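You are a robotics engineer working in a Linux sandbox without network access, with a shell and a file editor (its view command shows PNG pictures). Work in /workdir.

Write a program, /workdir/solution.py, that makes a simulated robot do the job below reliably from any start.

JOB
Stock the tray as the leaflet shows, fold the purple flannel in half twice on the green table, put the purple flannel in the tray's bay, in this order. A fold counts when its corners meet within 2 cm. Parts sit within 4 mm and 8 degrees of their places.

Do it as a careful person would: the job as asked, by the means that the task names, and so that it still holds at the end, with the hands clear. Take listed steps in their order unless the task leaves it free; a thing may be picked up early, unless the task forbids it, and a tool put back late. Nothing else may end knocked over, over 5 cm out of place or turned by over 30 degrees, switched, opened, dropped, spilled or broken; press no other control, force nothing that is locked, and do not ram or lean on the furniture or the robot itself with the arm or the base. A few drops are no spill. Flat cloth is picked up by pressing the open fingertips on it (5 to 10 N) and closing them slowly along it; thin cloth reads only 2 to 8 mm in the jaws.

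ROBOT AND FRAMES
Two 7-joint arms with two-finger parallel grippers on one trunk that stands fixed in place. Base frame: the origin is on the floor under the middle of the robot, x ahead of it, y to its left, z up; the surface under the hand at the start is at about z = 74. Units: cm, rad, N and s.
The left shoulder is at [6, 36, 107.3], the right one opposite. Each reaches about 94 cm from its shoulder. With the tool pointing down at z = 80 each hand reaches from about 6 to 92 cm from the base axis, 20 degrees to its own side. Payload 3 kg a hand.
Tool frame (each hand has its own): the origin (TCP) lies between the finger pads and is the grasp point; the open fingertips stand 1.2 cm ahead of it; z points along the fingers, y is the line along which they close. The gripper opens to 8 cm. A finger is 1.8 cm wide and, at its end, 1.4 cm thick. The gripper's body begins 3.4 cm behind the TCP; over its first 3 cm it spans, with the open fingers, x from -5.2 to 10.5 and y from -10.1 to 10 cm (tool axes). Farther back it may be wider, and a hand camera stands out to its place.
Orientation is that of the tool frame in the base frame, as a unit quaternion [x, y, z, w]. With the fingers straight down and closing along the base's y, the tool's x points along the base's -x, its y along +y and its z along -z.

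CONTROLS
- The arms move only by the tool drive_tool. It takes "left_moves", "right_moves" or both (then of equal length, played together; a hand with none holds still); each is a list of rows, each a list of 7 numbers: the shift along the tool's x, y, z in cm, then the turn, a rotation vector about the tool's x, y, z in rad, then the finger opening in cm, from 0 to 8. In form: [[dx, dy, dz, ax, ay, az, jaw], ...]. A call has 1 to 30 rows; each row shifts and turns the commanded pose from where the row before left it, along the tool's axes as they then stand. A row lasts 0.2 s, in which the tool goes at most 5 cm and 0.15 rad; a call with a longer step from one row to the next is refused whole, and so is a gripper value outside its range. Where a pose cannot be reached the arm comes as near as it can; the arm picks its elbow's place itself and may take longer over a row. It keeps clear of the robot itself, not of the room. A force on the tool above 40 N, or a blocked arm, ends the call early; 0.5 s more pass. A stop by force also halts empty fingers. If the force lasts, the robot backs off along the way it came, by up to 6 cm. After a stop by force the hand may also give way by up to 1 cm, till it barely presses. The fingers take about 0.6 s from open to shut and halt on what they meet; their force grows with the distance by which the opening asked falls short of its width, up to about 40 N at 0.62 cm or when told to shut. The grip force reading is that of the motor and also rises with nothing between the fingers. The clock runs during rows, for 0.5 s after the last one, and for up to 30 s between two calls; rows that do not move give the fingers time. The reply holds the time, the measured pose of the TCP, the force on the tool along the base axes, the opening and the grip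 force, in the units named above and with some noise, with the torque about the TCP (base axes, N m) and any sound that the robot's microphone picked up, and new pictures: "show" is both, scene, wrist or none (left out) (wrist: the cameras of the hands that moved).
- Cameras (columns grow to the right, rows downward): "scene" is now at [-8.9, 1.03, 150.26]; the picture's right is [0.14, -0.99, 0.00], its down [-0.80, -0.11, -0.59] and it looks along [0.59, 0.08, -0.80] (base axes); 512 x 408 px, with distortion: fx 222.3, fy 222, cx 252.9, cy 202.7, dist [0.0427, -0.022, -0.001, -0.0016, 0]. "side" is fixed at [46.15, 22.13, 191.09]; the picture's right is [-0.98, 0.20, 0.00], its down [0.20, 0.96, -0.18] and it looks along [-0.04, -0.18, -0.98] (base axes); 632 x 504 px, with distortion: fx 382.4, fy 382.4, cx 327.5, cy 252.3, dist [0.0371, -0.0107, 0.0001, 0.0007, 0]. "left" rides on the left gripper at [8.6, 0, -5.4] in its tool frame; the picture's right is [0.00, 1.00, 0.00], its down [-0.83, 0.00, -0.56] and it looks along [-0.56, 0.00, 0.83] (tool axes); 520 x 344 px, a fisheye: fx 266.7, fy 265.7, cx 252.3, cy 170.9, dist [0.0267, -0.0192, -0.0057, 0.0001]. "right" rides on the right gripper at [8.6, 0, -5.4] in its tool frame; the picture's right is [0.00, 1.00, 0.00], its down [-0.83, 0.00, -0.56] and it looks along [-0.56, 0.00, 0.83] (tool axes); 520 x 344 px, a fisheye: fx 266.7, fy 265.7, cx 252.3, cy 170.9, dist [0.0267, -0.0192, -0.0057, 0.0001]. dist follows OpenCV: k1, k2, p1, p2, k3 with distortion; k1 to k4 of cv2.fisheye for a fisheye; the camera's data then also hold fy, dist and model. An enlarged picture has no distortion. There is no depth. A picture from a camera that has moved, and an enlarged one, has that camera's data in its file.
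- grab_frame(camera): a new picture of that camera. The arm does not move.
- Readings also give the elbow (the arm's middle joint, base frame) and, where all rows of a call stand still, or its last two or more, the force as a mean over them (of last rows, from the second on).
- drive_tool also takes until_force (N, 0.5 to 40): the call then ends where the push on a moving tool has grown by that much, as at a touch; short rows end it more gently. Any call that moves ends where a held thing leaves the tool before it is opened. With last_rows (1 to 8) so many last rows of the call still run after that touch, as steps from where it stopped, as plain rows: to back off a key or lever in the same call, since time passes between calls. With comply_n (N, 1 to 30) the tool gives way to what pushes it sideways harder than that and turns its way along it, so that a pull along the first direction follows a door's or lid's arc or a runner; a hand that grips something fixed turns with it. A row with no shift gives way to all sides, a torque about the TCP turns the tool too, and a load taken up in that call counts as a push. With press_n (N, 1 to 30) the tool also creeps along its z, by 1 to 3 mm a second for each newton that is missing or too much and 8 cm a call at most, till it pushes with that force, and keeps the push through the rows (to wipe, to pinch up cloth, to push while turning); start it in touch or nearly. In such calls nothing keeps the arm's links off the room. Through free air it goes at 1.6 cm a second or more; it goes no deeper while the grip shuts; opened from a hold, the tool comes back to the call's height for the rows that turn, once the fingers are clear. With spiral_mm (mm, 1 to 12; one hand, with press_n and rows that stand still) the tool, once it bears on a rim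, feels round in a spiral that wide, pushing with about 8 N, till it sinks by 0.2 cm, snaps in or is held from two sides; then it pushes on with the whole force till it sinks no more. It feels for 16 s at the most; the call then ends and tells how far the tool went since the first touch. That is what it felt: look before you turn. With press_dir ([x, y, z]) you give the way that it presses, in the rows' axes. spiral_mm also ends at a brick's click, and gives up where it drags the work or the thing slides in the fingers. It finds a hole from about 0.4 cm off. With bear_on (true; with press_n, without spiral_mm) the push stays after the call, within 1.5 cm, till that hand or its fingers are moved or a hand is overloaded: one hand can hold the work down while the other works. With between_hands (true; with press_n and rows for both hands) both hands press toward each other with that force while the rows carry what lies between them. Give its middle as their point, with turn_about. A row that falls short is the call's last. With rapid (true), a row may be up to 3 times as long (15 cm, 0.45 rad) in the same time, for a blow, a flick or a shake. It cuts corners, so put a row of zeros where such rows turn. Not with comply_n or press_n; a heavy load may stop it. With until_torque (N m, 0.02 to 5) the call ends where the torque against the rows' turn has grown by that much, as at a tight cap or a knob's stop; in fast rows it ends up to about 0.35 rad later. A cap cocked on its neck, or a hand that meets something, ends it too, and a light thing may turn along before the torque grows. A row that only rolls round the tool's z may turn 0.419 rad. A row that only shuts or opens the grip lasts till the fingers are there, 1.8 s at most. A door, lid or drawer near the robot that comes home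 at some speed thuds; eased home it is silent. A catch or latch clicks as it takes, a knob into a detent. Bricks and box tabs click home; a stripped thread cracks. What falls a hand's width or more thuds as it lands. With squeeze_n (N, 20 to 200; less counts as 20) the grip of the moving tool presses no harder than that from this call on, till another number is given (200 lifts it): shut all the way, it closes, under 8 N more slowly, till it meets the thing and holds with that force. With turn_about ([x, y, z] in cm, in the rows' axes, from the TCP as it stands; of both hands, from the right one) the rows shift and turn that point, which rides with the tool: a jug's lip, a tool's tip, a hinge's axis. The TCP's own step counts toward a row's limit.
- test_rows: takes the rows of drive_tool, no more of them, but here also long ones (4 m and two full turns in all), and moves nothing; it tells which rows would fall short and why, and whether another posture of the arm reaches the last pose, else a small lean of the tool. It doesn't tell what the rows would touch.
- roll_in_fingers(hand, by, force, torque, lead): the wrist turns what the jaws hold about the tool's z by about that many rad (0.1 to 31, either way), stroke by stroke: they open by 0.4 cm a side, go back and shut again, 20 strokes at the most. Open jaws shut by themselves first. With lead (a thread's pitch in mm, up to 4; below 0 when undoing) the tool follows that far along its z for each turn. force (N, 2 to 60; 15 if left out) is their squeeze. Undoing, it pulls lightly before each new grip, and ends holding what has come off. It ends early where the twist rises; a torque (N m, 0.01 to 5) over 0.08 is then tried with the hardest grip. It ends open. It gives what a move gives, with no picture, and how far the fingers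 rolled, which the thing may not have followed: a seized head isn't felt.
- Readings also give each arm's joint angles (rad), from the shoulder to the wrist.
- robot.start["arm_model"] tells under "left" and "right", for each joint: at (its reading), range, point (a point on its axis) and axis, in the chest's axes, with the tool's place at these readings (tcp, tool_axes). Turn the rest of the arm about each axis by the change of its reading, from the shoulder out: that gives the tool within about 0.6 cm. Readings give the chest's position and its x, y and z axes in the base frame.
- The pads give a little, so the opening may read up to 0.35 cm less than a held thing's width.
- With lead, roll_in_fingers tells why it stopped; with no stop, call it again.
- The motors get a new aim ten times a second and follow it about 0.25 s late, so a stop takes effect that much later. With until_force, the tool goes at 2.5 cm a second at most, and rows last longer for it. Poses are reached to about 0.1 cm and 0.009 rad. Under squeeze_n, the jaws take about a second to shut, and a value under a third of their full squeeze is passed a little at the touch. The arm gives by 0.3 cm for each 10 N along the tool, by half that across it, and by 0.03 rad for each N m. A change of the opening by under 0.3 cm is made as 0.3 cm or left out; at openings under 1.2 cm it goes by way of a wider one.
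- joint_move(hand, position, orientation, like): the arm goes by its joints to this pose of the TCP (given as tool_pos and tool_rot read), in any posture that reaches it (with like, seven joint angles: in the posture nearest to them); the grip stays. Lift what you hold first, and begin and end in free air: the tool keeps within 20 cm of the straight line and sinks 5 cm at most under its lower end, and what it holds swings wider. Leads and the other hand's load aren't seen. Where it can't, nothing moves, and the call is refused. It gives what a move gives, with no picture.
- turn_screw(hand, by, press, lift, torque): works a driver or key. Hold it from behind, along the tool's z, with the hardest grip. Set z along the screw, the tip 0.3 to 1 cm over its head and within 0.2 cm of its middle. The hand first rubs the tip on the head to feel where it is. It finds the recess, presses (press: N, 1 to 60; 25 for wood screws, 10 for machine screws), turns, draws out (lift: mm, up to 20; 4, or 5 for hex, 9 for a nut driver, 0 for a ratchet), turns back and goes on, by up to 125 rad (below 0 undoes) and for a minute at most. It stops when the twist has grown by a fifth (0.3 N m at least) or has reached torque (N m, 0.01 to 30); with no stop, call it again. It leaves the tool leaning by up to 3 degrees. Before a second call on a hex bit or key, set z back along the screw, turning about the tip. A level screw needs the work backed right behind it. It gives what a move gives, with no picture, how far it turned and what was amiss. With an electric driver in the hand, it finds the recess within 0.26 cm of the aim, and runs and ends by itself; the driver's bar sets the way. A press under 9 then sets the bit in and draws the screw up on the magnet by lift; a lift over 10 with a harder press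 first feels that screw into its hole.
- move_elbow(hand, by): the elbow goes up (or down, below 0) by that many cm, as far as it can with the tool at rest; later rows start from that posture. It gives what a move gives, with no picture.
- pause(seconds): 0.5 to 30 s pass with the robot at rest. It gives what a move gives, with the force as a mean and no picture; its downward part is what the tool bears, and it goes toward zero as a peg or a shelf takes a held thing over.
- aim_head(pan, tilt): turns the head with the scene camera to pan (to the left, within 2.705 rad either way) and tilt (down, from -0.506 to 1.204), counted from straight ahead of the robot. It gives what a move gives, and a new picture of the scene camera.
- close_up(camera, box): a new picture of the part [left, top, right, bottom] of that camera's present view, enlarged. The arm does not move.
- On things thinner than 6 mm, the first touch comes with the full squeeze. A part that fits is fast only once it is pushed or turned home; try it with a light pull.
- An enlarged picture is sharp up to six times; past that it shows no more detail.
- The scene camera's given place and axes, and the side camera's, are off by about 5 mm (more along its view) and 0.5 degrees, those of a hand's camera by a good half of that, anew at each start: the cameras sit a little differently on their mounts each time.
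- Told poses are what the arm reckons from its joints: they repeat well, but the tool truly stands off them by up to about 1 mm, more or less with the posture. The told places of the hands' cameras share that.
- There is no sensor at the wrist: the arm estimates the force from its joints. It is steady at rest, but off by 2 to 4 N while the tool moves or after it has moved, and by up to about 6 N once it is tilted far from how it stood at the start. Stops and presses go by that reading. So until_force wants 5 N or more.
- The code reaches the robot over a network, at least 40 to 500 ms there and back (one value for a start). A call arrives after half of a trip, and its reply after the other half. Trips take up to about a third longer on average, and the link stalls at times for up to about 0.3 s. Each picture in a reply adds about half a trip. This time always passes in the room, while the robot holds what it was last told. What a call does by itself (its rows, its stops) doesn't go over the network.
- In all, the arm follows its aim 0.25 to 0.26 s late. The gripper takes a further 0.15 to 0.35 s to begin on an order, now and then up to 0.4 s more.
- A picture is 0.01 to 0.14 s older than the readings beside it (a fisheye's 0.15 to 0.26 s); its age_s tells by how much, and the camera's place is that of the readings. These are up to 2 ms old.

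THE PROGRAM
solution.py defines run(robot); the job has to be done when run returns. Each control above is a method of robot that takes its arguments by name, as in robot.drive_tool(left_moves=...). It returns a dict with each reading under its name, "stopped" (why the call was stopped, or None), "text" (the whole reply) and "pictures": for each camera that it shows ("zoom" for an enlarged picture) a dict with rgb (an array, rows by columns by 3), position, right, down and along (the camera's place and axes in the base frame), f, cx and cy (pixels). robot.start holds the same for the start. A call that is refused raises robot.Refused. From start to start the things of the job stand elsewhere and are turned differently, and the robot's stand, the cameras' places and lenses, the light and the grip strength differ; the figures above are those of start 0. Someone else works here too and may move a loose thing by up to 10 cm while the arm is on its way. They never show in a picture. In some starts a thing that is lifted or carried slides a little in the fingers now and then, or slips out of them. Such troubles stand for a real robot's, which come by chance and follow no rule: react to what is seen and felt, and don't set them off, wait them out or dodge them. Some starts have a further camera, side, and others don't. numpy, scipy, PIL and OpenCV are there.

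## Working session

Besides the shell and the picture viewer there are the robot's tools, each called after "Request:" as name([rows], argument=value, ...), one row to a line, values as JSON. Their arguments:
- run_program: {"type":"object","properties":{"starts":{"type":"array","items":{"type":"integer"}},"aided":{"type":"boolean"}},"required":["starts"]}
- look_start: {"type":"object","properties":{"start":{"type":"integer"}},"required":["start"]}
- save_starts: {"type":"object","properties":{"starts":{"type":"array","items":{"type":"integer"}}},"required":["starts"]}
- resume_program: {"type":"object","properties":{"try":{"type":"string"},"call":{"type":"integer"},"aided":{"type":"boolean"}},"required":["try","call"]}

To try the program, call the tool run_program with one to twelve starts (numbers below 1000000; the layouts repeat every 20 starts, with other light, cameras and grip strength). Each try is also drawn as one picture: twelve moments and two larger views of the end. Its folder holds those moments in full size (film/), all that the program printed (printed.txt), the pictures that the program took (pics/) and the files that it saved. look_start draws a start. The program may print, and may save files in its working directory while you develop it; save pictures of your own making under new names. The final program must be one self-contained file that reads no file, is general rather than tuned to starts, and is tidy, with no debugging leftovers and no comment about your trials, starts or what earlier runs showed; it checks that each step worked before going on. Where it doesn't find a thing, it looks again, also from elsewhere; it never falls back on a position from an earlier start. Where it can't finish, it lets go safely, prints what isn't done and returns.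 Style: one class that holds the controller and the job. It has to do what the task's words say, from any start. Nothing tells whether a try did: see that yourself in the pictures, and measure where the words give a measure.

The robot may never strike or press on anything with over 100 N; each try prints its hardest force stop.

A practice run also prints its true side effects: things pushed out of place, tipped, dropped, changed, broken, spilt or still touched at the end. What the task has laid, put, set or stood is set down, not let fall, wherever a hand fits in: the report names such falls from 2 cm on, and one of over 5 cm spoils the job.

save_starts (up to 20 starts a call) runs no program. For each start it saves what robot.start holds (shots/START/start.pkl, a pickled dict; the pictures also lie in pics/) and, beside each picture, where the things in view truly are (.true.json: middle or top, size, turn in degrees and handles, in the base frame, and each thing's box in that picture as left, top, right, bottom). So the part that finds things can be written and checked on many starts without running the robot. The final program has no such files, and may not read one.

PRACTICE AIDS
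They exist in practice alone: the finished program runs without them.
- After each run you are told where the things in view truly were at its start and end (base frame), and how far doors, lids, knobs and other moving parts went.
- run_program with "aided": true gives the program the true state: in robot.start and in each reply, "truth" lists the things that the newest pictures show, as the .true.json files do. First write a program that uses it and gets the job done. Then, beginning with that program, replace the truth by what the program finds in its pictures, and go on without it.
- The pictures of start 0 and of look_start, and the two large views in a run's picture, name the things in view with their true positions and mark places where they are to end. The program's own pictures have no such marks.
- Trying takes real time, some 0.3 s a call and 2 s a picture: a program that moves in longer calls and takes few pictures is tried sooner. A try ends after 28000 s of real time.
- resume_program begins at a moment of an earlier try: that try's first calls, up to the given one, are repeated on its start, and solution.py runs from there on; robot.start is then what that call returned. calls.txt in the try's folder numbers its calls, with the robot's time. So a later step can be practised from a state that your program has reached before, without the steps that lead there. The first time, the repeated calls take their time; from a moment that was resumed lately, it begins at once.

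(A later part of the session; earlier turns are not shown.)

```bash
cd /workdir; cat src/b_plan.py; cat src/a2_cloth.py
```

```text
# ---------------------------------------------------------------- the robot's reach and grasps

SHOULDERS = {'left': np.array([6, 36, 107.3]), 'right': np.array([6, -36, 107.3])}
MID_ROLL = {'left': -45, 'right': 45}
PARKED = {'left': hand_pose((35, 65, 112), 0), 'right': hand_pose((35, -65, 112), 0)}
WAITING = hand_pose((61, 50, 96), -30)
OVER_PARTS = TABLE + 10
UPRIGHT = 8
TRIES = 9
ROUNDS = 100
ROUNDS = 22  #DBG
SOAP_LEAN = 9.5
HOVER = pose((0, 0, -7.5))
EYE = np.array([8.6, 0, -5.4])
NUDGES = ((0, 0), (-0.13, 0), (0.13, 0), (0, 0), (0, 0.13), (0, -0.13), (-0.26, 0), (0.26, 0), (0, 0),
          (-0.15, 0.2), (-0.15, -0.2), (0.15, 0.2), (0.15, -0.2))


def wrist_roll(hand, X):
    """The hand's yaw, counted from the direction of the arm, within the last joint's range."""
    return wrap(yaw_and_lean(X)[0] - heading(X[:3, 3] - SHOULDERS[hand]), MID_ROLL[hand])


def reach_margin(hand, X):
    """How far the pose, and the way up from it, lie within the arm's reach; below zero if they don't."""
    arm = X[:3, 3] - 20.7 * X[:3, 2] - SHOULDERS[hand]
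    wrist = arm - 8.8 * unit(np.cross(X[:3, 2], np.cross(UP, arm)))
    return min(norm((*wrist[:2], max(wrist[2], 0))) - 22, 70.3 - norm(wrist),
               (150 - abs(wrist_roll(hand, X) - MID_ROLL[hand])) / 5)


def corners_of(boxes):
    return np.vstack([apply(X, list(itertools.product(*zip(low, high)))) for X, low, high in boxes])


def route(hand, start, end, height):
    """Poses from start to end: up to the height, round the shoulder with the wrist in its range, and down."""
    shoulder = SHOULDERS[hand][:2]
    ends = [np.array([norm(X[:2, 3] - shoulder), heading(X[:2, 3] - shoulder), max(X[2, 3], height),
                      wrist_roll(hand, X), *yaw_and_lean(X)[1]]) for X in (start, end)]
    count = int(max(apart(start, end)[0] / 4.2, abs(ends[1][1] + ends[1][3] - ends[0][1] - ends[0][3]) / 8)) + 2
    return [hand_pose(at(shoulder + radius * bearing(azimuth), z), azimuth + roll, lean)
            for radius, azimuth, z, roll, *lean in np.linspace(*ends, count)] + [end]


def grasp_family(point, yaws, width, opening, pitches, final=None):
    """Grasps as poses of the tool in the part's frame. Only those with the final pitch take the part to its place."""
    return [SimpleNamespace(width=width, opening=opening, pitch=pitch, final=pitch == final,
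                            pose=hand_pose(point, yaw, pitch * bearing(yaw)) @ pose((0, 0, -0.4 * (abs(pitch) > 60))))
            for yaw in yaws for pitch in pitches]


def hand_at(X, grasp):
    """The hand's pose for a grasp of the part at X. The jaws stay level and right a leaning part as they shut."""
    Y = X @ grasp.pose
    return Y @ pose(turn=(-np.degrees(np.arctan(Y[2, 1] / (Y[2, 2] - 1e-9))), 0, 0))


RAISING_GRASP = hand_pose((-0.4, 0, 5.5), 180, (68, 0))
PITCHES = (0, -22, 22, 35, -68, -78, -90, 90)
GRASPS = {
    **dict.fromkeys(BOTTLES, grasp_family((0, 0, 5.3), range(0, 360, 10), 2.62, 4.2, PITCHES, 0)
                    + [grasp for z in (1.3, 3.3, 5.3)
                       for grasp in grasp_family((0, 0, z), range(0, 360, 10), 2.62, 3.2, (-68, -90, 90, 115, -115, 65))]),
    'tumbler': grasp_family((0, 0, 6.5), range(0, 360, 15), 5.2, 7.0, PITCHES, 0),
    'dish': ([grasp for x in (-3.57, 3.57) for z, pitch, final in ((2.15, 0, 0), (2.42, -24, -24), (2.3, 22, None))
              for grasp in grasp_family((x, 0, z), (90, -90), 0.25, 2.2, (pitch,), final)]
             + grasp_family((0, 0, 1.8), (0, 180), 4.95, 6.6, PITCHES[:4])),
    'soap': (grasp_family((0, 0, 2.9), (0, 180), 3.52, 5.2, (0,), 0)
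             + grasp_family((0, 0, 1.8), (0, 180), 3.52, 5.2, PITCHES[:4])
             + grasp_family((0, 0, 1.8), (90, -90), 5.52, 7.2, PITCHES[:4])
             + grasp_family((0, 0, 1.2), (90, -90), 5.52, 7.2, (-68, -78, 55))),
}

# By the number of layers: how far in from the rim the inner finger lands, the opening, the roll and the TCP's height.
PINCHES = {1: (4.0, 4.5, 0, TABLE + 1.35), 2: (4.0, 4.7, 7, TABLE + 1.55), 4: (5.5, 6.3, 12, TABLE + 2.02)}
SPAN = 25.0
LANE = 83.0


def pinch_pose(tip, inward, yaw, layers):
    """The pose in which the open fingers straddle the flannel's rim; they close along inward, looking about yaw."""
    bite, opening, roll, z = PINCHES[layers]
    return hand_pose(at(tip + (bite - opening / 2) * inward, z), wrap(heading(inward) + 90, yaw, 180), roll * inward)


def closing_pose(X, inward, layers, part):
    """The pose part of the way through a pinch. On the packet the hand rolls to keep its outer finger on the table."""
    roll = min(18 * part, 11) * (layers == 4) * inward
    Y = pose(X[:3, 3] + at(inward * (PINCHES[layers][1] / 2 - 0.2) * part, 0), (roll[1], -roll[0], 0))
    return Y @ pose(-X[:3, 3]) @ X


def within_reach(hand, place, yaw, lean=(0, 0)):
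    """The hand's pose there, leaning from or toward the shoulder as far as its reach needs."""
    outward = unit(np.array(place[:2]) - SHOULDERS[hand][:2])
    poses = [hand_pose(place, yaw, lean + extra * outward) for extra in sorted(range(-24, 29, 4), key=abs)]
    return max(poses, key=lambda X: min(reach_margin(hand, X), 1.5))


def side_by_side(poses):
    """Whether both arms get to their poses with ease, without one passing over the other hand or the chest."""
    ways = {hand: X[:2, 3] - SHOULDERS[hand][:2] for hand, X in poses.items()}
    between = poses['left'][:2, 3] - poses['right'][:2, 3]
    return heading(ways['left']) > -61 and all(
        reach_margin(hand, poses[hand]) > 1.8 and (between @ bearing(heading(way) + 90) > 18 or side * between @ way < 0)
        for (hand, way), side in zip(sorted(ways.items()), (1, -1)))


def table_top(view, points):
    """At which of the points the view shows the table's top, green or in glare."""
    return (share(view, 'table', points) > 0.08) | (sample(view.colour[..., 2], project(view, points)) > 0.1)


def find_table(view):
    """The x of the table's front edge, and the y to which its top goes on to the right and to the left."""
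    points = at(grid(np.arange(10, 90, 0.5), span(120, 0.5)), TABLE)
    flannel, ys = share(view, 'flannel', points) > 0.08, points[0, :, 1]
    rows = (flannel | (share(view, 'table', points) > 0.08))[:, abs(ys + 20) < 25].mean(1)
    front = max(range(12, 100), key=lambda row: rows[row:row + 12].sum() - rows[row - 12:row].sum())
    top = flannel | table_top(view, points)
    gaps = ys[gaussian_filter1d(top[front + 4:front + 32].mean(0), 2) < 0.2]
    return points[front, 0, 0], max(gaps[gaps < -20], default=ys[0]), min(gaps[gaps > 50], default=ys[-1])


def flannel_outline(view, z=TABLE + 0.3):
    """The flannel's silhouette on the level z, as points OUTLINE_STEP apart and whether each is a true edge."""
    def largest_patch(xs, ys):
        points = at(grid(xs, ys), z)
        pixels = project(view, points)
        purple = np.uint8(sample(view.colours['flannel'], pixels) * in_picture(view, pixels) > 0.5)
        purple = cv2.morphologyEx(purple, cv2.MORPH_CLOSE, np.ones((3, 3), np.uint8))
        contours = cv2.findContours(purple, cv2.RETR_EXTERNAL, cv2.CHAIN_APPROX_NONE)[0]
        contour = max(contours, key=cv2.contourArea, default=np.zeros((0, 1, 2), int))[:, 0]
        return points[contour[:, 1], contour[:, 0], :2]

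    rough = largest_patch(np.arange(10, 110, 0.5), np.arange(-110, 70, 0.5))
    if len(rough) < 30:
        return None
    edge = largest_patch(*[np.arange(low - 1.5, high + 1.5, 0.08) for low, high in zip(rough.min(0), rough.max(0))])
    edge = gaussian_filter1d(edge, 2, axis=0, mode='wrap')
    area = cv2.contourArea(np.float32(edge), oriented=True)
    edge = edge[::1 if area > 0 else -1]
    points, tangents = trace(edge, int(cv2.arcLength(np.float32(edge), True) / OUTLINE_STEP))
    beside = at(points + 0.4 * tangents[:, ::-1] * (1, -1), z)
    return SimpleNamespace(points=points, tangents=tangents, seen=in_sight(view, beside), area=abs(area),
                           middle=(points.min(0) + points.max(0)) / 2)


def line_through(points):
    """A point of the line that fits the points, its direction along them, and their largest distance from it."""
    middle = points.mean(0)
    way, across = np.linalg.svd(points - middle, full_matrices=False)[2]
    return middle, way * np.sign(way @ (points[-1] - points[0])), abs((points - middle) @ across).max()


def outline_corners(outline):
    """The outline's corners in its order. A corner of flat, single cloth has a flaw of about 1 or less."""
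    points, count = outline.points, len(outline.points)
    before, after = (unit(np.roll(points, way * round(2 / OUTLINE_STEP), axis=0) - points) for way in (1, -1))
    bend = ((before * after).sum(1) + 1) * (after[:, 0] * before[:, 1] > after[:, 1] * before[:, 0])
    corners = []
    for i in np.flatnonzero((bend > 0.35) & (bend == maximum_filter1d(bend, round(4 / OUTLINE_STEP), mode='wrap'))):
        sides = [(i + way * np.arange(round(0.7 / OUTLINE_STEP), round(5 / OUTLINE_STEP))) % count for way in (-1, 1)]
        sides = [side[np.logical_and.accumulate(outline.seen[side])] for side in sides]
        if min(map(len, sides)) * OUTLINE_STEP < 1.2:
            continue
        (a, u, wave_a), (b, v, wave_b) = (line_through(points[side]) for side in sides)
        angle = np.degrees(np.arccos(np.clip(u @ v, -1, 1)))
        if 35 < angle < 140:
            tip = a + u * np.linalg.solve(np.stack([u, -v], 1), b - a)[0]
            blunt = norm(points - tip, axis=1).min()
            corners.append(SimpleNamespace(
                index=i, tip=tip if blunt < 0.8 else points[i], inward=unit(u + v),
                flaw=abs(angle - 90) / 15 + blunt / 0.5 + (wave_a + wave_b) / 0.5))
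    return corners


def outline_flanks(outline):
    """The rim's farthest points in eight directions, which serve as corners where no real one will do."""
    ways = bearing(np.arange(0, 360, 45)).T
    return [SimpleNamespace(tip=outline.points[i], inward=-way, flaw=4.0)
            for way, i in zip(ways, (outline.points @ ways.T).argmax(0)) if outline.seen[i]]


def flannel_edges(outline, corners):
    """Pairs of corners, best first, that a whole and fairly straight edge of the flannel joins."""
    pairs = []
    for a, b in itertools.permutations(corners, 2):
        length, chord = (b.index - a.index) % len(outline.points) * OUTLINE_STEP, norm(a.tip - b.tip)
        if abs(length - SIDE) < 2.5 and chord > 0.85 * SIDE and max(a.flaw, b.flaw) < 3.5:
            pairs.append((a.flaw + b.flaw + abs(length - SIDE) + (length - chord) / 2, a, b))
    return [pair[1:] for pair in sorted(pairs, key=lambda pair: pair[0])]


def side_offset(outline, start, along, inward, length, reach):
    """How far inward of its expected line a side of the flannel runs; None if it doesn't show within reach."""
    far, off = (outline.points - start) @ along, (outline.points - start) @ inward
    side = outline.seen & (far > 0.6) & (far < length) & (abs(off) < reach)
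    side &= (outline.tangents[:, ::-1] * (-1, 1)) @ inward > 0.9
    return np.median(off[side]) if side.sum() * OUTLINE_STEP >= 1.2 else None


def fit_corner(outline, tip, sides, lengths=(9, 9)):
    """Fits a square corner that is expected at tip, its sides along the given directions; None if they don't show."""
    for reach in (2.2, 0.9):
        offsets = [outline and side_offset(outline, tip, along, inward, length, reach)
                   for along, inward, length in zip(sides, sides[::-1], lengths)]
        if None in offsets:
            return None
        tip = tip + offsets[0] * sides[1] + offsets[1] * sides[0]
    return tip


def flannel_box(outline, yaw):
    """The rectangle round the outline whose depth runs nearest to yaw, and how well the outline fills it."""
    along = bearing(wrap(cv2.minAreaRect(np.float32(outline.points))[2], yaw, 90))
    axes = np.array([along, along[::-1] * (-1, 1)])
    low, high = np.percentile(outline.points @ axes.T, (3, 97), axis=0)
    return SimpleNamespace(middle=(low + high) / 2 @ axes, axes=axes, size=high - low,
                           fill=outline.area / np.prod(high - low))


def flannel_moved(before, after, near):
    """Whether two views disagree on where the flannel lies about that place."""
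    points = at(grid(span(8, 0.4), span(8, 0.4)) + near, TABLE + 0.4)
    seen = in_sight(before, points) & in_sight(after, points)
    changed = (share(before, 'flannel', points) > 0.5) != (share(after, 'flannel', points) > 0.5)
    log('    changed %.2f' % ((changed & seen).sum() / seen.sum()))  #DBG
    return (changed & seen).sum() > 0.13 * seen.sum()
```

```bash
cd /workdir; sed -n 1,400p src/c_job.py
```

```text
# ---------------------------------------------------------------- the controller and the job

class WelcomeTrayJob:
    """Moves both arms, keeps track of what the cameras have shown, and does the job step by step."""

    def __init__(self, robot):
        self.robot = robot
        self.reading = robot.start
        self.jaw = dict.fromkeys(SHOULDERS, 8.0)
        self.mounts = {camera: np.zeros(6) for camera in ('scene', 'left', 'right')}
        self.scene = self.tray = self.leaflet = self.order = None
        self.parts = {}
        self.votes = {}
        self.not_at = {name: [] for name in SHAPES}
        self.tries = dict.fromkeys(SHAPES, 0)
        self.stocked = set()
        self.spare_spots = []
        self.front = self.right = self.left = self.flannel = None
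        self.dragged = SimpleNamespace(tip=np.zeros(2), inward=np.zeros(2))
        self.area = self.idle = self.doubts = self.carries = 0
        self.laid = self.brought = False
        self.random = np.random.default_rng(0)
        self.folds = 0
        self.fold_yaw = 0

    # ------------------------------------------------------------ moving

    def tool(self, hand):
        X = pose(self.reading[hand + '_tool_pos'])
        X[:3, :3] = Rotation.from_quat(self.reading[hand + '_tool_rot']).as_matrix()
        return X

    def gap(self, hand):
        return self.reading[hand + '_finger_gap']

    def rows(self, paths, step, turn=8.2):
        """Rows for paths given as {hand: [(pose, opening), ...]}, all of one length; notes the last openings."""
        now = {hand: self.tool(hand) for hand in paths}
        rows = {hand: [] for hand in paths}
        for stage in zip(*paths.values()):
            ways = [apart(now[hand], X) for hand, (X, _) in zip(paths, stage)]
            count = int(max(max(far / step, angle / turn) for far, angle in ways)) + 1
            for hand, (X, opening) in zip(paths, stage):
                self.jaw[hand] = opening = float(np.clip(opening, 0, 8))
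                shift = now[hand][:3, :3].T @ (X[:3, 3] - now[hand][:3, 3]) / count
                spin = Rotation.from_matrix(now[hand][:3, :3].T @ X[:3, :3]).as_rotvec() / count
                rows[hand] += [[*Rotation.from_rotvec(-i * spin).apply(shift), *spin, opening] for i in range(count)]
                now[hand] = X
        return {hand: np.array(rows[hand]).tolist() for hand in rows}

    def drive(self, paths, step=4.5, rest=1, **options):
        """Plays the paths; tells whether all hands got to their ends without a stop."""
        rows = self.rows(paths, step)
        way = max(apart(self.tool(hand), path[-1][0])[0] for hand, path in paths.items())
        for hand in paths:
            rows[hand] += [[0.0] * 6 + [self.jaw[hand]]] * rest
        for first in range(0, len(rows[hand]), 30):
            self.reading = self.robot.drive_tool(
                **{hand + '_moves': rows[hand][first:first + 30] for hand in rows}, **options)
            if self.reading['stopped']:
                if 'as was asked' not in self.reading['stopped']: log('  STOP', self.reading['stopped'][:110])  #DBG
                return False
        misses = np.array([apart(self.tool(hand), path[-1][0]) for hand, path in paths.items()])
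        if not (misses < (0.6 + 0.02 * way, 4)).all(): log('  SHORT', misses.ravel(), [p[-1][0][:3, 3] for p in paths.values()])  #DBG
        return bool((misses < (0.6 + 0.02 * way, 4)).all())

    def move(self, hand, poses, opening=None, **options):
        opening = self.jaw[hand] if opening is None else opening
        return self.drive({hand: [(X, opening) for X in poses]}, **options)

    def grip(self, hand, opening):
        self.jaw[hand] = opening
        self.reading = self.robot.drive_tool(**{hand + '_moves': [[0.0] * 6 + [opening]] * 2})

    def way_to(self, hand, end):
        """A route on which the hand passes over all the things."""
        start = self.tool(hand)
        body = corners_of(hand_boxes(np.eye(4), 8))
        height = OVER_PARTS - min((body @ X[2, :3]).min() for X in route(hand, start, end, 0))
        for extra in (0, 5, 10, 15, 20):
            poses = route(hand, start, end, height + extra)
            if self.leaflet is None or min(box_distance(box, apply(self.leaflet, LEAFLET_SKIN)).min()
                                           for X in poses[:-1] for box in hand_boxes(X, 8)[-3:]) > 1:
                break
        return poses

    def travel(self, hand, end, opening=None):
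        poses = self.way_to(hand, end)
        opening = self.jaw[hand] if opening is None else opening
        if self.drive({hand: [(poses[0], self.jaw[hand])] + [(X, opening) for X in poses[1:]]}, rest=2):
            return True
        if self.reading['stopped']:
            return False
        self.untangle(hand, poses[-2])
        return self.move(hand, [end], opening, rest=2)

    def carry(self, shape, held, end):
        """Brings the part in the left hand to the end pose, a little above whatever lies under its way."""
        obstacles, poses = self.obstacles(), route('left', self.tool('left'), end @ inv(held), 0)
        floor = TABLE + 2 if len(self.parts) == len(SHAPES) - 1 else OVER_PARTS
        heights = []
        for X in poses[:-1]:
            boxes = hand_boxes(X, self.gap('left')) + [(X @ held, shape.low, shape.high)]
            near = np.vstack([obstacles[norm(obstacles[:, :2] - X[:2, 3], axis=1) < 26], (0, 0, 0)])
            lifts = floor - corners_of(boxes)[:, 2].min() + np.arange(14)
            heights.append(X[2, 3] + next((lift for lift in lifts if min(
                box_distance(box, near - lift * UP).min() for box in boxes) > 1.6), lifts[-1]))
        heights = np.maximum(maximum_filter1d(heights, 3), [self.tool('left')[2, 3]] + [0] * (len(heights) - 1))
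        over = [raised(X, z - X[2, 3]) for X, z in zip(poses, heights)]
        if not self.move('left', over + poses[-1:], step=3.5, rest=2) and not self.reading['stopped']:
            self.move('left', [raised(self.tool('left'), 15)])
            self.untangle('left', raised(poses[-1], 15))
            self.move('left', poses[-1:], rest=2)

    def untangle(self, hand, X):
        """Goes by the joints to a pose in free air that the rows didn't reach, with the elbow up."""
        side = np.sign(SHOULDERS[hand][1])
        azimuth, roll = np.radians([heading(X[:3, 3] - SHOULDERS[hand]), wrist_roll(hand, X)])
        like = [-side * azimuth, 0.3, 0, 2, 0, 1.2, side * roll]
        log('  untangle', hand, self.reading[hand + '_joint angles'], np.round(like, 2))  #DBG
        try:
            self.reading = self.robot.joint_move(hand=hand, position=X[:3, 3].tolist(), like=list(map(float, like)),
                                                 orientation=Rotation.from_matrix(X[:3, :3]).as_quat().tolist())
        except self.robot.Refused:
            import traceback; log('  REFUSED', traceback.format_exc()[-200:])  #DBG
            pass

    def raise_elbow(self, hand):
        """Brings the elbow, which drifts aside over many moves, back over the arm."""
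        if abs(self.reading[hand + '_joint angles'][2]) > 0.5:
            before = self.reading[hand + '_joint angles'], self.reading[hand + '_elbow']  #DBG
            self.reading = self.robot.move_elbow(hand=hand, by=30)
            log('  elbow', hand, *before, self.reading[hand + '_joint angles'], self.reading[hand + '_elbow'])  #DBG
        if abs(self.reading[hand + '_joint angles'][2]) > 0.8:
            self.untangle(hand, self.tool(hand))

    def park(self, *hands):
        for hand in hands or SHOULDERS:
            if apart(self.tool(hand), PARKED[hand])[0] > 2:
                self.travel(hand, PARKED[hand], 8)

    # ------------------------------------------------------------ looking

    def view_of(self, camera, picture):
        boxes = [box for hand in SHOULDERS
                 for box in hand_boxes(self.tool(hand), self.gap(hand))[:7 if hand == camera else None]]
        if self.leaflet is not None:
            boxes.append((self.leaflet @ FACE, (-1.5, -FACE_HALF - 2, -2), (6, FACE_HALF + 2, FACE_HEIGHT + 1.5)))
        return make_view(picture, self.mounts[camera], boxes)

    def look(self, camera):
        reply = self.robot.grab_frame(camera=camera)
        note(self, reply)  #DBG
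        return self.view_of(camera, reply['pictures'][camera])

    def look_closer(self, camera, view, points):
        """An enlarged picture of the part of the camera's present view that holds the points."""
        pixels = project(view, points)
        size = np.array(view.rgb.shape[1::-1])
        half = np.clip((np.ptp(pixels, axis=0) / size).max() / 2, 0.09, 0.5) * size
        centre = np.clip((pixels.min(0) + pixels.max(0)) / 2, half, size - half)
        reply = self.robot.close_up(camera=camera, box=[int(edge) for edge in (*(centre - half), *(centre + half))])
        return self.view_of(camera, reply['pictures']['zoom'])

    def viewpoint(self, target, yaw, distance, pitch=0, above=0):
        """The pose from which a hand's camera has the target at that distance and angle above its axis."""
        X = hand_pose((0, 0, 0), yaw, pitch * bearing(yaw))
        across, ahead = distance * bearing(124 - above)
        return pose(target - apply(X, EYE + (across, 0, ahead))) @ X

    def look_down(self, hand, target, distance, turn=0, above=0):
        """Views the target as steeply as the hand's reach allows."""
        yaw = heading(target - SHOULDERS[hand]) + turn
        poses = [self.viewpoint(target, yaw, distance, pitch, above) for pitch in (-22, -12, 0, 12)]
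        self.travel(hand, max(poses, key=lambda X: min(reach_margin(hand, X), 1.5)), 8)
        return self.look(hand)

    def obstacles(self, *but):
        """Points all over the things on the table."""
        return np.vstack([apply(self.leaflet, LEAFLET_SKIN), apply(self.tray, TRAY_SKIN)]
                         + [apply(X, SHAPES[name].skin) for name, X in self.parts.items() if name not in but])

    def part_boxes(self, but=None):
        """What may hide the given part or, without one, the tray."""
        boxes = [(X, SHAPES[name].low, SHAPES[name].high) for name, X in self.parts.items() if name != but]
        return boxes + [(self.tray, *block) for block in TRAY_BLOCKS if but]

    def ground(self, name, xy):
        """The height of what a part with its middle over xy rests on."""
        x, y, _ = apply(inv(self.tray), at(xy, 0))
        if abs(x) > 11 or abs(y) > 18:
            return TABLE
        if name == 'soap' and 'dish' in self.parts and norm(xy[:2] - self.parts['dish'][:2, 3]) < 1.5:
            return self.parts['dish'][2, 3] + 0.5
        sockets = HOLES if name in BOTTLES else [TUMBLER_HOLE] if name == 'tumbler' else [RECESS]
        if y < 3 or norm(np.array(sockets) - (x, y), axis=1).min() < 0.6:
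            return TABLE + FLOOR
        return TABLE + (1.4 if x < 0 and y < 12.4 else DECK)

    def survey(self):
        """Finds the tray, the leaflet and the parts with the head's camera, turning it until they show."""
        self.park()
        for pan, tilt in ((0.1, 0.88), (0.35, 0.8), (-0.2, 0.8), (0.1, 0.65)):
            self.reading = self.robot.aim_head(pan=pan, tilt=tilt)
            self.scene = self.look('scene')
            tray = find_tray(self.scene)
            if self.order is None:
                self.leaflet = None
                self.scene = self.view_of('scene', self.scene.picture)
                leaflet = find_leaflet(self.scene)
                if leaflet is not None:
                    rim = apply(leaflet, FACE_CORNERS * (1, 1.1, 1.05))
                    self.order = read_leaflet(self.look_closer('scene', self.scene, rim), leaflet)
                    self.leaflet = leaflet
                    self.scene = self.view_of('scene', self.scene.picture)
            if tray is not None and self.order is not None:
                if self.tray is None or apart(tray, self.tray)[0] > 1.5:
                    self.move_tray(tray)
                return
        raise LookupError('the tray or the leaflet was not found')

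    def survey_parts(self):
        """Looks over the whole table in enlarged pictures for the parts that aren't in their places yet."""
        self.survey()
        centres = [self.tray[:3, 3] + (-8, y, 0) for y in (27, -5, -37)]
        views = [self.look_closer('scene', self.scene, centre + grid((-19, 16), (-19, 19), [0]).reshape(-1, 3))
                 for centre in centres]
        for name in set(SHAPES) - self.stocked:
            found = [self.match(view, name, xy) for view, centre in zip(views, centres)
                     for xy in colour_spots(view, name, centre, (34, 28))
                     if self.on_table(xy) and all(norm(xy - other) > 3 for other in self.not_at[name])]
            merit, X = max(found, key=lambda match: match[0] - 0.15 * (match[1][2, 3] > TABLE + 0.3), default=(0, None))
            self.parts.pop(name, None)
            self.votes.pop(name, None)
            if merit > 0.5:
                self.parts[name] = X
                log('survey', name, '%.2f' % merit, err(name, X))  #DBG
        around = np.vstack([disc(radius, TABLE) for radius in (1.5, 4)])
        spots = apply(self.tray, at(grid((-19, -10, 0), np.arange(-37, 38, 9.0)).reshape(-1, 2), 0))
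        self.spare_spots = [spot for spot in sorted(spots, key=lambda spot: abs(heading(spot - SHOULDERS['left']) + 10))
                            if self.on_table(spot, 5) and table_top(self.scene, around + at(spot, 0)).mean() > 0.8]

    def on_table(self, xy, margin=0):
        return xy[0] > self.front + margin and xy[1] < self.left - margin

    def match(self, view, name, xy):
        """The merit and the pose of the part if it stands, lies or leans near xy."""
        close = view.picture.get('model') == 'fisheye'
        boxes, z = self.part_boxes(name) if close else (), self.ground(name, xy)
        merit, X = match_part(view, name, xy, z, False, boxes)
        if merit < 0.78 and name != 'dish':
            fallen = match_part(view, name, xy, z, True, boxes)
            if fallen[0] > merit + (0.15 if name == 'soap' else 0.05):
                merit, X = fallen
        if close and 0.4 < merit < 0.88 and not SHAPES[name].round and self.touches_tray(name, X):
            perched = match_part(view, name, xy, TABLE + WALL, False, boxes)
            merit, X = perched if perched[0] > max(merit + 0.05, 0.8) else (merit, X)
        if close and 0.4 < merit < 0.85 and self.touches_tray(name, X):
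            low = min(self.ground(name, xy + 2.5 * bearing(way)) for way in range(0, 360, 90))
            leaning = match_leaning(view, name, X, low, boxes)
            if leaning[0] > max(merit + 0.07, 0.75) and tilt_of(leaning[1]) > UPRIGHT + 2:
                return leaning
        return merit, X

    def touches_tray(self, name, X, within=1.0):
        """Whether the part is at a wall of the tray or on its deck."""
        skin = apply(inv(self.tray) @ X, SHAPES[name].skin)
        return norm(skin[:, None, :2] - TRAY_SKIN[:, :2], axis=-1).min() < within

    def sight(self, name, view):
        """Finds the part in a hand's view, where it was or else nearby, and notes its pose."""
        shape, before = SHAPES[name], self.parts.get(name)
        near = view.eye if before is None else apply(before, shape.middle)
        merit, X = (0, None) if before is None else fit_part(view, name, before, self.part_boxes(name))
        seated = merit > 0.65 and apart(X, self.goal(name))[0] < 0.6
        if before is not None and (merit < 0.85 or UPRIGHT < tilt_of(X) < 80) and not seated:
            merit, X = max((merit, X), self.match(view, name, near[:2]), key=lambda match: match[0])
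        if merit < 0.72 and not seated:
            for xy in filter(self.on_table, colour_spots(view, name, near, (24, 24))):
                merit, X = max((merit, X), self.match(view, name, xy), key=lambda match: match[0])
        if merit < 0.55:
            log('  not seen', name, '%.2f' % merit); dump(self, view, name, X)  #DBG
            return False
        if before is None or norm(apply(X, shape.middle) - near) > 1:
            self.votes.pop(name, None)
        if tilt_of(X) < UPRIGHT and name in BOTTLES:
            X = self.turn_by_label(name, view, standing(X[:2, 3], 0, X[2, 3]))
        elif tilt_of(X) < UPRIGHT and before is not None:
            turn = heading(before[:, 0]) - heading(X[:, 0])
            X = X @ pose(turn=(0, 0, turn if shape.round else 180 * round(turn / 180)))
        self.parts[name] = X
        log('  sight', name, '%.2f' % merit, err(name, X)); dump(self, view, name, X)  #DBG
        return True

    def turn_by_label(self, name, view, X):
        boxes = self.part_boxes(name)
        self.votes[name] = self.votes.get(name, 0) + label_votes(view, X, boxes)
        turn, doubt = label_turn(self.votes[name])
        X = X @ pose(turn=(0, 0, turn))
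        if doubt < 12:
            X = fit_flat([view], part_lines(BOTTLE, True), X, (4, 3, 2), (0.2, 0.2, 1.5), boxes)[0]
        return X

    def sight_neighbours(self, name, view):
        """Finds anew the loose parts that stand close to the given one, or that have been moved there."""
        place = self.parts[name][:3, 3]
        for other in sorted(set(self.parts) - self.stocked - {name}):
            X, shape = self.parts[other], SHAPES[other]
            spots = [(0.78, xy) for xy in colour_spots(view, other, place, (13, 13))[:1]
                     if 3.5 < norm(xy - apply(X, shape.middle)[:2]) < 14]
            if (tilt_of(X) < UPRIGHT and norm(X[:3, 3] - place) < 12
                    and in_sight(view, apply(X, shape.skin), self.part_boxes(other)).mean() > 0.6):
                spots.append((0.72, X[:2, 3]))
            for least, xy in spots:
                merit, found = self.match(view, other, xy)
                if merit > least and tilt_of(found) < UPRIGHT:
                    if apart(X, found)[0] > 1: log('  MOVED', other, '%.2f' % merit, err(other, found))  #DBG
                    self.parts[other] = found

    def sight_tray(self, view, boxes=()):
        """Fits the tray anew in a hand's view; the parts in it go along."""
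        boxes = self.part_boxes() + list(boxes)
        X, support = fit_flat([view], tray_lines, self.tray, (7, 4, 3, 2), (0.3, 0.3, 1), boxes)
        for turns, shifts in ((span(4, 1), level_shifts(2, 0.15)), (span(20, 2), level_shifts(11, 0.4))):
            if support < 0.8:
                poses = [self.tray @ pose(turn=(0, 0, turn)) for turn in turns]
                start = search(view, tray_lines, poses, shifts, 'wood', (0, 0, DECK), boxes)[1]
                found = fit_flat([view], tray_lines, start, (7, 4, 3, 2), boxes=boxes)
                X, support = found if found[1] > support + 0.1 else (X, support)
        log('  tray %.2f' % support, err('tray', X)); dump(self, view, 'tray', X)  #DBG
        if support > 0.63:
            self.move_tray(X)
        return support > 0.63

    def move_tray(self, X):
        for name in self.stocked & set(self.parts):
            self.parts[name] = X @ inv(self.tray) @ self.parts[name]
        self.tray = X

    def calibrate(self, camera, views, free_tray):
        """Fits how the camera truly sits on its mount, from views of the tray."""
        mount, tray = self.mounts[camera], self.tray
        before = mount.copy()

        def place(x):
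            mount[:] = before + x[:6]
            return tray @ pose(at(x[6:], 0), (0, 0, x[8])) if free_tray else tray

        spread = ([0.5] * 6 if camera == 'scene' else [0.3] * 6) + [1, 1, 2] * free_tray
        x, support = fit_edges(views, tray_lines, place, spread, (9, 6, 4, 3, 2, 2), self.part_boxes())
        self.tray = place(x if support > 0.55 else 0 * x)
        for view in views:
            view.eye = camera_frame(view)[0]
        log('calibrate', camera, mount, '%.2f' % support, err('tray', self.tray))  #DBG
        return support > 0.55

    def calibrate_hand(self, hand, target, stations):
        """Views the tray from the stations (yaw, distance, pitch) that the hand can get to."""
        views = []
        for station in stations:
            X = self.viewpoint(apply(self.tray, target), *station)
            if self.strain(hand, X, 8, self.obstacles(), 2) < np.inf and self.travel(hand, X, 8):
                views.append(self.look(hand))
                if hand == 'left' and len(views) == 1:
                    self.tray = search(views[0], tray_lines, [self.tray @ pose(turn=(0, 0, turn))
                                                              for turn in span(6, 1)], level_shifts(5, 0.25))[1]
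        return len(views) > 1 and self.calibrate(hand, views, hand == 'left')

    def calibrate_head(self):
        """Brings the head's camera into line with where the left hand has seen the tray."""
        view = self.look_closer('scene', self.look('scene'), apply(self.tray, TRAY_SKIN * 1.3))
        seen = search(view, tray_lines, [self.tray], level_shifts(4, 0.15))[1]
        right, down = project(view, seen[:3, 3]) - project(view, self.tray[:3, 3])
        self.mounts['scene'][3:5] += np.degrees((-down, right)) / view.picture['f']
        self.calibrate('scene', [view], False)

    # ------------------------------------------------------------ stocking the tray

    def strain(self, hand, X, opening, obstacles, least=0.2):
        """A cost for bringing the hand to X along its fingers: infinite if it doesn't fit or can't reach."""
        reach = min(reach_margin(hand, X), reach_margin(hand, X @ HOVER))
        boxes = hand_boxes(X, opening)
        if reach < 0 or corners_of(boxes)[:, 2].min() < TABLE + 0.1:
            return np.inf
        near = obstacles[norm(obstacles - X[:3, 3], axis=1) < 28]
        near = np.vstack([near + back * X[:3, 2] for back in (0, 2.5, 5, 7.5)] + [[(0, 0, 0)]])
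        room = np.array([box_distance(box, near).min() for box in boxes])
        if room.min() < least:
            return np.inf
        return 1 / room[:6].min() + 0.3 / room[6:].min() + 1 / (reach + 1)

    def goal(self, name):
        """Where the leaflet wants the part; the bottles' labels face the tray's front."""
        if name in BOTTLES:
            return self.tray @ standing(HOLES[self.order.index(name)], 180, FLOOR)
        if name == 'tumbler':
            return self.tray @ standing(TUMBLER_HOLE, 0, FLOOR)
        return self.tray @ standing(RECESS, 0, FLOOR + 0.5 * (name == 'soap'))
```

```bash
cd /workdir; sed -n 400,770p src/c_job.py
```

```text
        return self.tray @ standing(RECESS, 0, FLOOR + 0.5 * (name == 'soap'))

    def release_pose(self, name, turn):
        """The part's pose when the jaws open. The hand leans away from the bottles to get the soap low enough."""
        if name == 'soap':
            return self.goal(name) @ pose((0.12, 0.1, 0.42), (SOAP_LEAN, 0, 0)) @ pose(turn=(0, 0, turn))
        return self.goal(name) @ pose(turn=(0, 0, turn))

    def picks(self, name, *without):
        """The grasps that the left hand can make of the part as it rests now, as (cost, grasp), cheapest first."""
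        X, obstacles, picks = self.parts[name], self.obstacles(name, *without), []
        skin, others = apply(X, SHAPES[name].skin[::5]), self.part_boxes(name)[:len(self.parts) - 1]
        for grasp in GRASPS[name]:
            if (tilt_of(X @ grasp.pose) > 140 and (grasp.width > 1 or tilt_of(X) < UPRIGHT)
                    and (abs((X @ grasp.pose)[2, 1]) < 0.09 or not SHAPES[name].round or tilt_of(X) < 45)):
                Y = hand_at(X, grasp)
                cost = self.strain('left', Y, grasp.opening, obstacles) + abs(grasp.pitch) / 60
                cost += 10 * abs((X @ grasp.pose)[2, 1]) + abs(wrist_roll('left', Y) + 20) / 400
                cost += 2 * (grasp.opening < grasp.width + 1) + 5 * hidden(apply(Y, EYE), skin, others).mean()
                picks.append((cost + min(apart(self.tool('left'), Y)[1], 30) / 150, grasp))
        return sorted((pick for pick in picks if pick[0] < np.inf), key=lambda pick: pick[0])

    def plan(self, name, aside):
        """A grasp that takes the part to its place or else to a spare spot, where it can be gripped anew.

        aside is None, or the place that the part only has to be taken away from.
        """
        picks, options = self.picks(name), []
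        finals = [pick for pick in picks if pick[1].final and aside is None and tilt_of(self.parts[name]) < UPRIGHT]
        turns = range(0, 360, 30) if name == 'tumbler' else (0,) if name in BOTTLES else (0, 180)
        obstacles = self.obstacles(name)
        for (cost, grasp), turn in itertools.product(finals[:4 if name == 'tumbler' else None], turns):
            end = self.release_pose(name, turn) @ grasp.pose
            yaw = abs(yaw_and_lean(inv(self.tray) @ end)[0])
            # A label that is seen from a little to the side shows one of its edges sharply.
            off = abs(yaw - 35) + 50 * (yaw < 20) if name in BOTTLES else yaw if name == 'tumbler' else 0
            if off < 90:
                cost += self.strain('left', end, grasp.width + 1, obstacles, 0.1) + off / 50
                options.append(SimpleNamespace(cost=cost, grasp=grasp, turn=turn, spot=None))
        if all(option.cost == np.inf for option in options):
            for cost, grasp in picks[:8]:
                cost_there, spot = self.spare_pose(name, grasp, aside)
                options.append(SimpleNamespace(cost=cost + cost_there, grasp=grasp, turn=None, spot=spot))
        return min((option for option in options if option.cost < np.inf), key=lambda option: option.cost, default=None)

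    def spare_pose(self, name, grasp, aside=None):
        """The cost and the pose for standing the part on a free spot or, failing that, for laying it there."""
        shape, obstacles, options = SHAPES[name], self.obstacles(name), [(np.inf, None)]
        attitudes = [(0, np.eye(4))]
        if shape.round:
            attitudes.append((20, resting_poses(shape, (0, 0), 0, True)[0]))
        elif name == 'soap':
            attitudes += [(2, pose((0, 0, 0.9), (lean, 0, 0))) for lean in (-35, 35)]
        spots = [(0, apply(self.tray, at(BAY, FLOOR)))] + [(1, spot) for spot in self.spare_spots]
        spots = [(off_bay, spot) for off_bay, spot in spots if norm(obstacles[:, :2] - spot[:2], axis=1).min() > 7
                 and (aside is None or norm(spot - aside) > 17)]
        for (off_bay, spot), (price, attitude), yaw in itertools.product(spots[:8], attitudes, range(0, 360, 30)):
            X, way = standing(spot, yaw, spot[2]) @ attitude, heading(spot - SHOULDERS['left'])
            if tilt_of(X) > 80:
                cost = 5 * (not off_bay) + abs(wrap(heading(-X[:2, 2]) - way)) / 45
            else:
                cost = off_bay + abs(wrap(yaw_and_lean(X @ grasp.pose)[0] - way)) / 90
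            cost += max(abs(wrist_roll('left', X @ grasp.pose) - MID_ROLL['left']) - 100, 0) / 3
            if price + cost < options[-1][0] and tilt_of(X @ grasp.pose) > 95:
                cost += price + self.strain('left', X @ grasp.pose, grasp.width + 1.5, obstacles, 0.5)
                if tilt_of(X) > 80:
                    cost += min(self.strain('left', X @ RAISING_GRASP, grasp.opening, obstacles, 0.8), 15)
                options += [(cost, X)] * int(cost < options[-1][0])
        return options[-1]

    def search_for(self, name):
        """Looks for a missing part with the head, then with the left hand from above the table."""
        self.survey_parts()
        for x, y in itertools.product((-16, 4), (28, 6, -16, -38)):
            if name not in self.parts:
                self.sight(name, self.look_down('left', self.tray[:3, 3] + (x, y, 0), 34))
        return name in self.parts

    def approach(self, name, aside):
        """Hovers over the part and looks until its pose holds still; returns the plan for it."""
        turns = [-50, 0]
        for attempt in range(8):
            if name not in self.parts and not self.search_for(name):
                return None
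            if name in BOTTLES and name not in self.votes and tilt_of(self.parts[name]) < UPRIGHT:
                place = self.parts[name][:3, 3]
                self.parts[name] = standing(place, heading(SHOULDERS['left'] - place), place[2])
            before, plan = self.parts[name], self.plan(name, aside)
            if plan is not None:
                log('  plan', 'cost %.1f pitch %d' % (plan.cost, plan.grasp.pitch), 'yaw %.0f' % yaw_and_lean(before @ plan.grasp.pose)[0], 'spot %s tilt %.0f' % (plan.spot[:3, 3], tilt_of(plan.spot)) if plan.spot is not None else 'place yaw %.0f' % yaw_and_lean(self.release_pose(name, plan.turn) @ plan.grasp.pose)[0])  #DBG
                self.travel('left', hand_at(before, plan.grasp) @ HOVER, plan.grasp.opening)
                view = self.look('left')
            elif turns:
                log('  no plan')  #DBG
                view = self.look_down('left', apply(before, SHAPES[name].middle), 26, turns.pop())
            else:
                return None
            if not self.sight(name, view):
                self.not_at[name] = self.not_at[name][-1:] + [apply(self.parts.pop(name), SHAPES[name].middle)[:2]]
                continue
            self.sight_neighbours(name, view)
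            if (plan is not None and plan.spot is None and attempt in (1, 2) and name in self.votes
                    and 7 < label_turn(self.votes[name])[1] < 25):
                self.look_at_label(name, plan.grasp)
            elif plan is not None and (plan.spot is None or attempt > 0):
                X = hand_at(self.parts[name], plan.grasp)
                far, angle = apart(self.tool('left'), X @ HOVER)
                if (far < 1.5 and angle < 15 and (plan.spot is not None or tilt_of(self.parts[name]) < UPRIGHT)
                        and self.strain('left', X, plan.grasp.opening, self.obstacles(name)) < np.inf):
                    return plan
        return None

    def look_at_label(self, name, grasp):
        """Looks from further round the bottle, where an edge of the label shows."""
        poses = [self.parts[name] @ pose(turn=(0, 0, turn)) @ grasp.pose @ HOVER for turn in (-35, 35)]
        self.travel('left', max(poses, key=lambda X: reach_margin('left', X)))
        self.sight(name, self.look('left'))

    def holds(self, grasp, within=0.9):
        return abs(self.gap('left') - grasp.width) < min(within, 0.65 * grasp.width)

    def pick(self, name, plan):
        """Lowers the open hand round the part, sees that it rests as planned, and shuts the jaws."""
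        grasp, before = plan.grasp, self.parts[name]
        X = hand_at(before, grasp)
        self.move('left', [X @ pose((0, 0, -5.5))], rest=0)
        if self.move('left', [X], step=1, until_force=9):
            view = self.look('left')
            merit, found = self.in_hand(name, view, inv(X) @ before)
            turn = doubt = 0
            if merit > 0.45 and name in self.votes and plan.spot is None:
                self.votes[name] /= 2
                place = at((self.tool('left') @ found)[:2, 3], before[2, 3])
                self.parts[name] = self.turn_by_label(name, view, pose(place))
                turn, doubt = heading((inv(before) @ self.parts[name])[:2, 0]), label_turn(self.votes[name])[1]
                log('  label turn %.0f doubt %.0f' % (turn, doubt), err(name, self.parts[name]))  #DBG
            if merit > 0.45 and (abs(turn) < 18 and doubt < 12 or self.tries[name] > 2) or self.tries[name] > 3:
                self.grip('left', 0)
                log('  grip', self.gap('left'), self.reading['left_grip_force'])  #DBG
                if self.holds(grasp, 0.4):
                    plan.held = inv(grasp.pose) @ pose(turn=(0, 0, turn))
                    return True
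                self.grip('left', grasp.opening)
        self.move('left', [X @ HOVER])
        return False

    def in_hand(self, name, view, held):
        """How the part sits between the fingers, as a pose in the tool's frame, and the merit of that find."""
        shape, tool = SHAPES[name], self.tool('left')
        lines, boxes = part_lines(shape, name in self.votes), self.part_boxes(name)
        shifts = grid(span(0.9, 0.15), [0], span(0.6, 0.15)).reshape(-1, 3) @ tool[:3, :3].T

        def fit(start, cant):
            def place(x):
                return tool @ pose(x[:3], x[3:]) @ start

            spread = 0.2, 0.1, 0.3, cant, 2, 4 if shape.round else 0.5
            x, support = fit_edges([view], lines, place, spread, (6, 4, 3, 2), boxes)
            return support - 0.5 * overrun(view, name, place(x), boxes), inv(tool) @ place(x)

        merit, fits = 0, [fit(held, 0.3)]
        slides = [(slid, cant) for slid in (1.2, 2.4) for cant in ((-7, 0, 7) if name in BOTTLES else (0,))]
        for (slid, cant), pitch in itertools.product([(0, 0)] + slides * int(fits[0][0] < 0.75), (0, -18, 18)):
            poses = [tool @ pose((0, 0, slid), (cant, pitch + more, 0)) @ held for more in span(6, 3)]
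            likeness, X = search(view, lines, poses, shifts, name, shape.middle, boxes)
            fits.append(fit(inv(tool) @ X, 2 if name in BOTTLES and fits[0][0] < 0.65 else 0.3))
            merit = max(merit, likeness)
        doubts = [0] + [min(0.05 + np.dot(apart(X @ inv(held), np.eye(4)), (0.13, 0.01)), 0.27) for _, X in fits[1:]]
        support, found = fits[np.argmax(np.array([support for support, _ in fits]) - doubts)]
        log('  held %.2f %.2f' % (merit, support), 'dev', dev(found, held), err(name, tool @ found)); dump(self, view, name, tool @ found, held=held, label=name in self.votes)  #DBG
        return (merit + support) / 2, found

    def seat(self, name, plan):
        """The pose at which the part is let go, and how deep that lies under the rim that it has to pass."""
        if plan.spot is not None:
            return plan.spot, 0
        return self.release_pose(name, plan.turn), {'soap': 0, 'dish': 0.8}.get(name, DECK - FLOOR)

    def line_up(self, name, plan):
        """Carries the part over its seat and looks at both; tells whether it is still held."""
        shape = SHAPES[name]
        for _ in range(3):
            seat, depth = self.seat(name, plan)
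            end = raised(seat, depth + 3)
            if apart(self.tool('left') @ plan.held, end)[0] > 3:
                self.carry(shape, plan.held, end)
            else:
                self.move('left', [end @ inv(plan.held)], rest=2)
            if not self.holds(plan.grasp):
                log('  LOST', self.gap('left'))  #DBG
                return False
            view = self.look('left')
            merit, found = self.in_hand(name, view, plan.held)
            plan.held = found if merit > 0.5 else plan.held
            load = [(self.tool('left') @ plan.held, shape.low, shape.high)]
            if plan.spot is None and not self.sight_tray(view, load):
                self.move('left', [raised(self.tool('left'), 12)], rest=2)
                self.sight_tray(self.look('left'))
            if apart(self.tool('left') @ plan.held, raised(self.seat(name, plan)[0], depth + 3))[0] < 2:
                break
        return True

    def set_down(self, name, plan):
        """Lowers the part until it bears, a little aside where it meets a rim; tells whether it got to its seat."""
        self.parts.pop(name, None)
        for nudge in NUDGES:
            if not (self.line_up(name, plan) if nudge == (0, 0) else self.holds(plan.grasp)):
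                return False
            seat, depth = self.seat(name, plan)
            X = seat @ inv(plan.held)
            X = pose(X[:3, :3] @ at(nudge, 0) * (1, 1, 0)) @ X
            dished = name == 'soap' and plan.spot is None
            if apart(self.tool('left'), X)[0] > depth + 6:
                break
            self.move('left', [raised(X, depth + 0.7)], step=2, until_force=12)
            self.move('left', [raised(X, 0 if dished else -0.35 if depth else -0.8)], step=0.25, until_force=6)
            above = self.tool('left')[2, 3] - X[2, 3]
            log('  down', nudge, 'above %.2f' % above, self.reading['left_ft_force'])  #DBG
            if above < 0.4 or depth == 0 and (self.reading['stopped'] or above < 1.2):
                self.parts[name] = self.goal(name) if dished else seat
                return self.holds(plan.grasp)
            self.move('left', [raised(self.tool('left'), 0.8)], step=1, rest=2)
        self.move('left', [raised(self.tool('left'), 5)], step=2, rest=2)
        return False

    def lower(self, hand):
        """Lowers the hand where it is until what it holds bears."""
        X = self.tool(hand)
        self.move(hand, [raised(X, TABLE + 2 - X[2, 3])], step=1, until_force=6)

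    def let_go(self, width):
        self.grip('left', min(width + 1.1, 8))
        self.move('left', [self.tool('left') @ HOVER], step=2.5, rest=2)

    def slide(self, X, shift):
        """Presses the left hand's shut fingertips on what lies just under X and slides it by the level shift."""
        if self.travel('left', X @ HOVER, 0) and self.move('left', [X], step=1.5, until_force=8):
            self.move('left', [self.tool('left')], rest=10, press_n=6)
            log('  slide', shift, 'down %.2f' % (X[2, 3] - self.tool('left')[2, 3]), self.reading['left_ft_force'])  #DBG
            self.move('left', [pose(at(shift, 0)) @ self.tool('left')], step=0.1 + norm(shift) / 10, rest=2, press_n=6)
        self.move('left', [self.tool('left') @ HOVER], step=2.5, rest=2)

    def centre_soap(self):
        """Slides the soap, which has some play in the dish, to the dish's middle."""
        for _ in range(3):
            shift = self.goal('soap')[:3, 3] - self.parts['soap'][:3, 3]
            if not 0.2 < norm(shift) < 1:
                return
            self.slide(pose(-shift) @ self.goal('soap') @ pose((0, 0.9, 4.2), (SOAP_LEAN, 0, 0))
                       @ hand_pose((0, 0, 0), 0), shift[:2])
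            view = self.look_down('left', self.parts['soap'][:3, 3], 22)
            self.sight_tray(view)
            self.sight('soap', view)

    def in_place(self, name, label=True):
        """Whether the part, as last seen, sits in its place. From above, a label's turn shows only roughly."""
        offset = inv(self.goal(name)) @ self.parts[name]
        turn, doubt = wrap(heading(offset[:, 0]), 0, 180) * (not SHAPES[name].round), 0
        if label and name in self.votes:
            turn, doubt = heading(offset[:, 0]), label_turn(self.votes[name])[1]
        log('  check', offset[:3, 3], 'turn %.1f doubt %.0f' % (turn, doubt))  #DBG
        return (norm(offset[:3, 3]) < (0.7 if name == 'soap' else 0.4) and (abs(turn) < 8 + doubt or doubt > 14)
                and tilt_of(offset) < UPRIGHT)

    def stock_part(self, name, aside=None):
        """One try at bringing the part to its place, or at least nearer to it."""
        self.tries[name] += 1
        if self.tries[name] > 2:
            self.sight_tray(self.look_down('left', self.tray[:3, 3], 32))
        plan = self.approach(name, aside)
        if plan is None and aside is None and name in self.parts and self.tries[name] > 1 and (
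                self.tries[name] % 4 and self.draw_clear(name) or self.make_room(name)):
            plan = self.approach(name, aside)
        if plan is None or not self.pick(name, plan):
            return False
        origin = self.parts[name]
        down = self.set_down(name, plan)
        if not down and self.holds(plan.grasp):
            spare = self.spare_pose(name, plan.grasp)[1] if plan.spot is None else None
            for plan.spot in [origin] if spare is None else [spare, origin]:
                down = down or self.holds(plan.grasp) and self.set_down(name, plan)
        if not down and self.holds(plan.grasp):
            self.lower('left')
        self.let_go(plan.grasp.width)
        self.votes.pop(name, None)
        if name in self.parts and (name == 'soap' or abs(plan.grasp.pitch) > 60):
            view = self.look_down('left', self.parts[name][:3, 3], 22)
        else:
            view = self.look('left')
        if name in self.parts and plan.spot is None:
            self.sight_tray(view)
        if not self.sight(name, view):
            self.parts.pop(name, None)
            return False
        if name == 'soap':
            self.centre_soap()
        return self.in_place(name)

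    def draw_clear(self, name):
        """Rolls or slides a part that lies too close to the tray for any grasp away from it; tells whether it did."""
        X, shape, obstacles = self.parts[name], SHAPES[name], self.obstacles(name)
        if shape.round and tilt_of(X) < 45 or not self.touches_tray(name, X, 2.5):
            return False
        middle, skin = apply(X, shape.middle)[:2], apply(X, shape.skin)
        offsets = middle - obstacles[:, :2]
        way = unit((offsets / (norm(offsets, axis=1, keepdims=True) + 2) ** 4).sum(0))
        shift, top = way * (1.8 if shape.round else 3.5), at(middle - 0.3 * way, skin[:, 2].max() + 1.1)
        poses = [hand_pose(top, heading(way) + turn, -lean * way) for lean in (0, 12, 24) for turn in (0, 180, 90, -90)]
        for Y in poses:
            if all(self.strain('left', pose(at(shift * part, 0)) @ Y, 0, obstacles, 0.1) < np.inf for part in (0, 1)):
                self.slide(Y, shift)
                return True
        return False

    def make_room(self, name):
        """Sets aside the fewest parts that keep the hand from this one; tells whether there were any."""
        place = self.parts[name][:3, 3]
        near = [other for other, X in self.parts.items() if other != name and norm(X[:3, 3] - place) < 19]
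        near.sort(key=lambda other: other in self.stocked)
        for blockers in (group for count in range(4) for group in itertools.combinations(near, count)):
            if self.picks(name, *blockers):
                for other in blockers:
                    log('  aside', other)  #DBG
                    self.stocked.discard(other)
                    self.stock_part(other, place)
                return bool(blockers)
        return False

    def set_up(self):
        """Finds the things and learns how the head's and the left hand's camera sit."""
        stations = ((-55, 22, 0), (0, 30, -15), (0, 18, 0), (55, 22, 0))
        for target in ((0, 11, DECK), (-3, 6, DECK)):
            self.survey()
            if self.calibrate_hand('left', target, stations):
                break
        self.park()
        self.calibrate_head()
        self.front, right, self.left = find_table(self.look('scene'))
        self.right = max(right, self.tray_side() - LANE)
        log('table', self.front, self.right, self.left, self.tray[:2, 3] - (26, 101))  #DBG
        self.survey_parts()

    def stock_tray(self):
        """Takes the leaflet's steps in their order, with several tries for each part."""
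        while True:
            steps = [[name for name in step if name not in self.stocked and self.tries[name] < TRIES]
                     for step in (self.order, ['tumbler'], ['dish'], ['soap'] * ('dish' in self.stocked))]
            if not any(steps):
                return
            name = min(next(step for step in steps if step), key=self.tries.get)
            log(name, 't', self.reading['t'])  #DBG
            if self.stock_part(name):
                self.stocked.add(name)
                self.parts[name] = self.goal(name)

    def check_tray(self):
        """Looks at the stocked parts once more; one that two views show out of its place no longer counts."""
        doubted = set(self.stocked)
        for turn in (0, -45):
            if doubted:
                view = self.look_down('left', apply(self.tray, (0, 11, DECK)), 27, turn)
                self.sight_tray(view)
                doubted = {name for name in doubted if not (self.sight(name, view) and self.in_place(name, False))}
        self.votes = {}
        self.stocked -= doubted
        self.parts.update({name: self.goal(name) for name in self.stocked})
```

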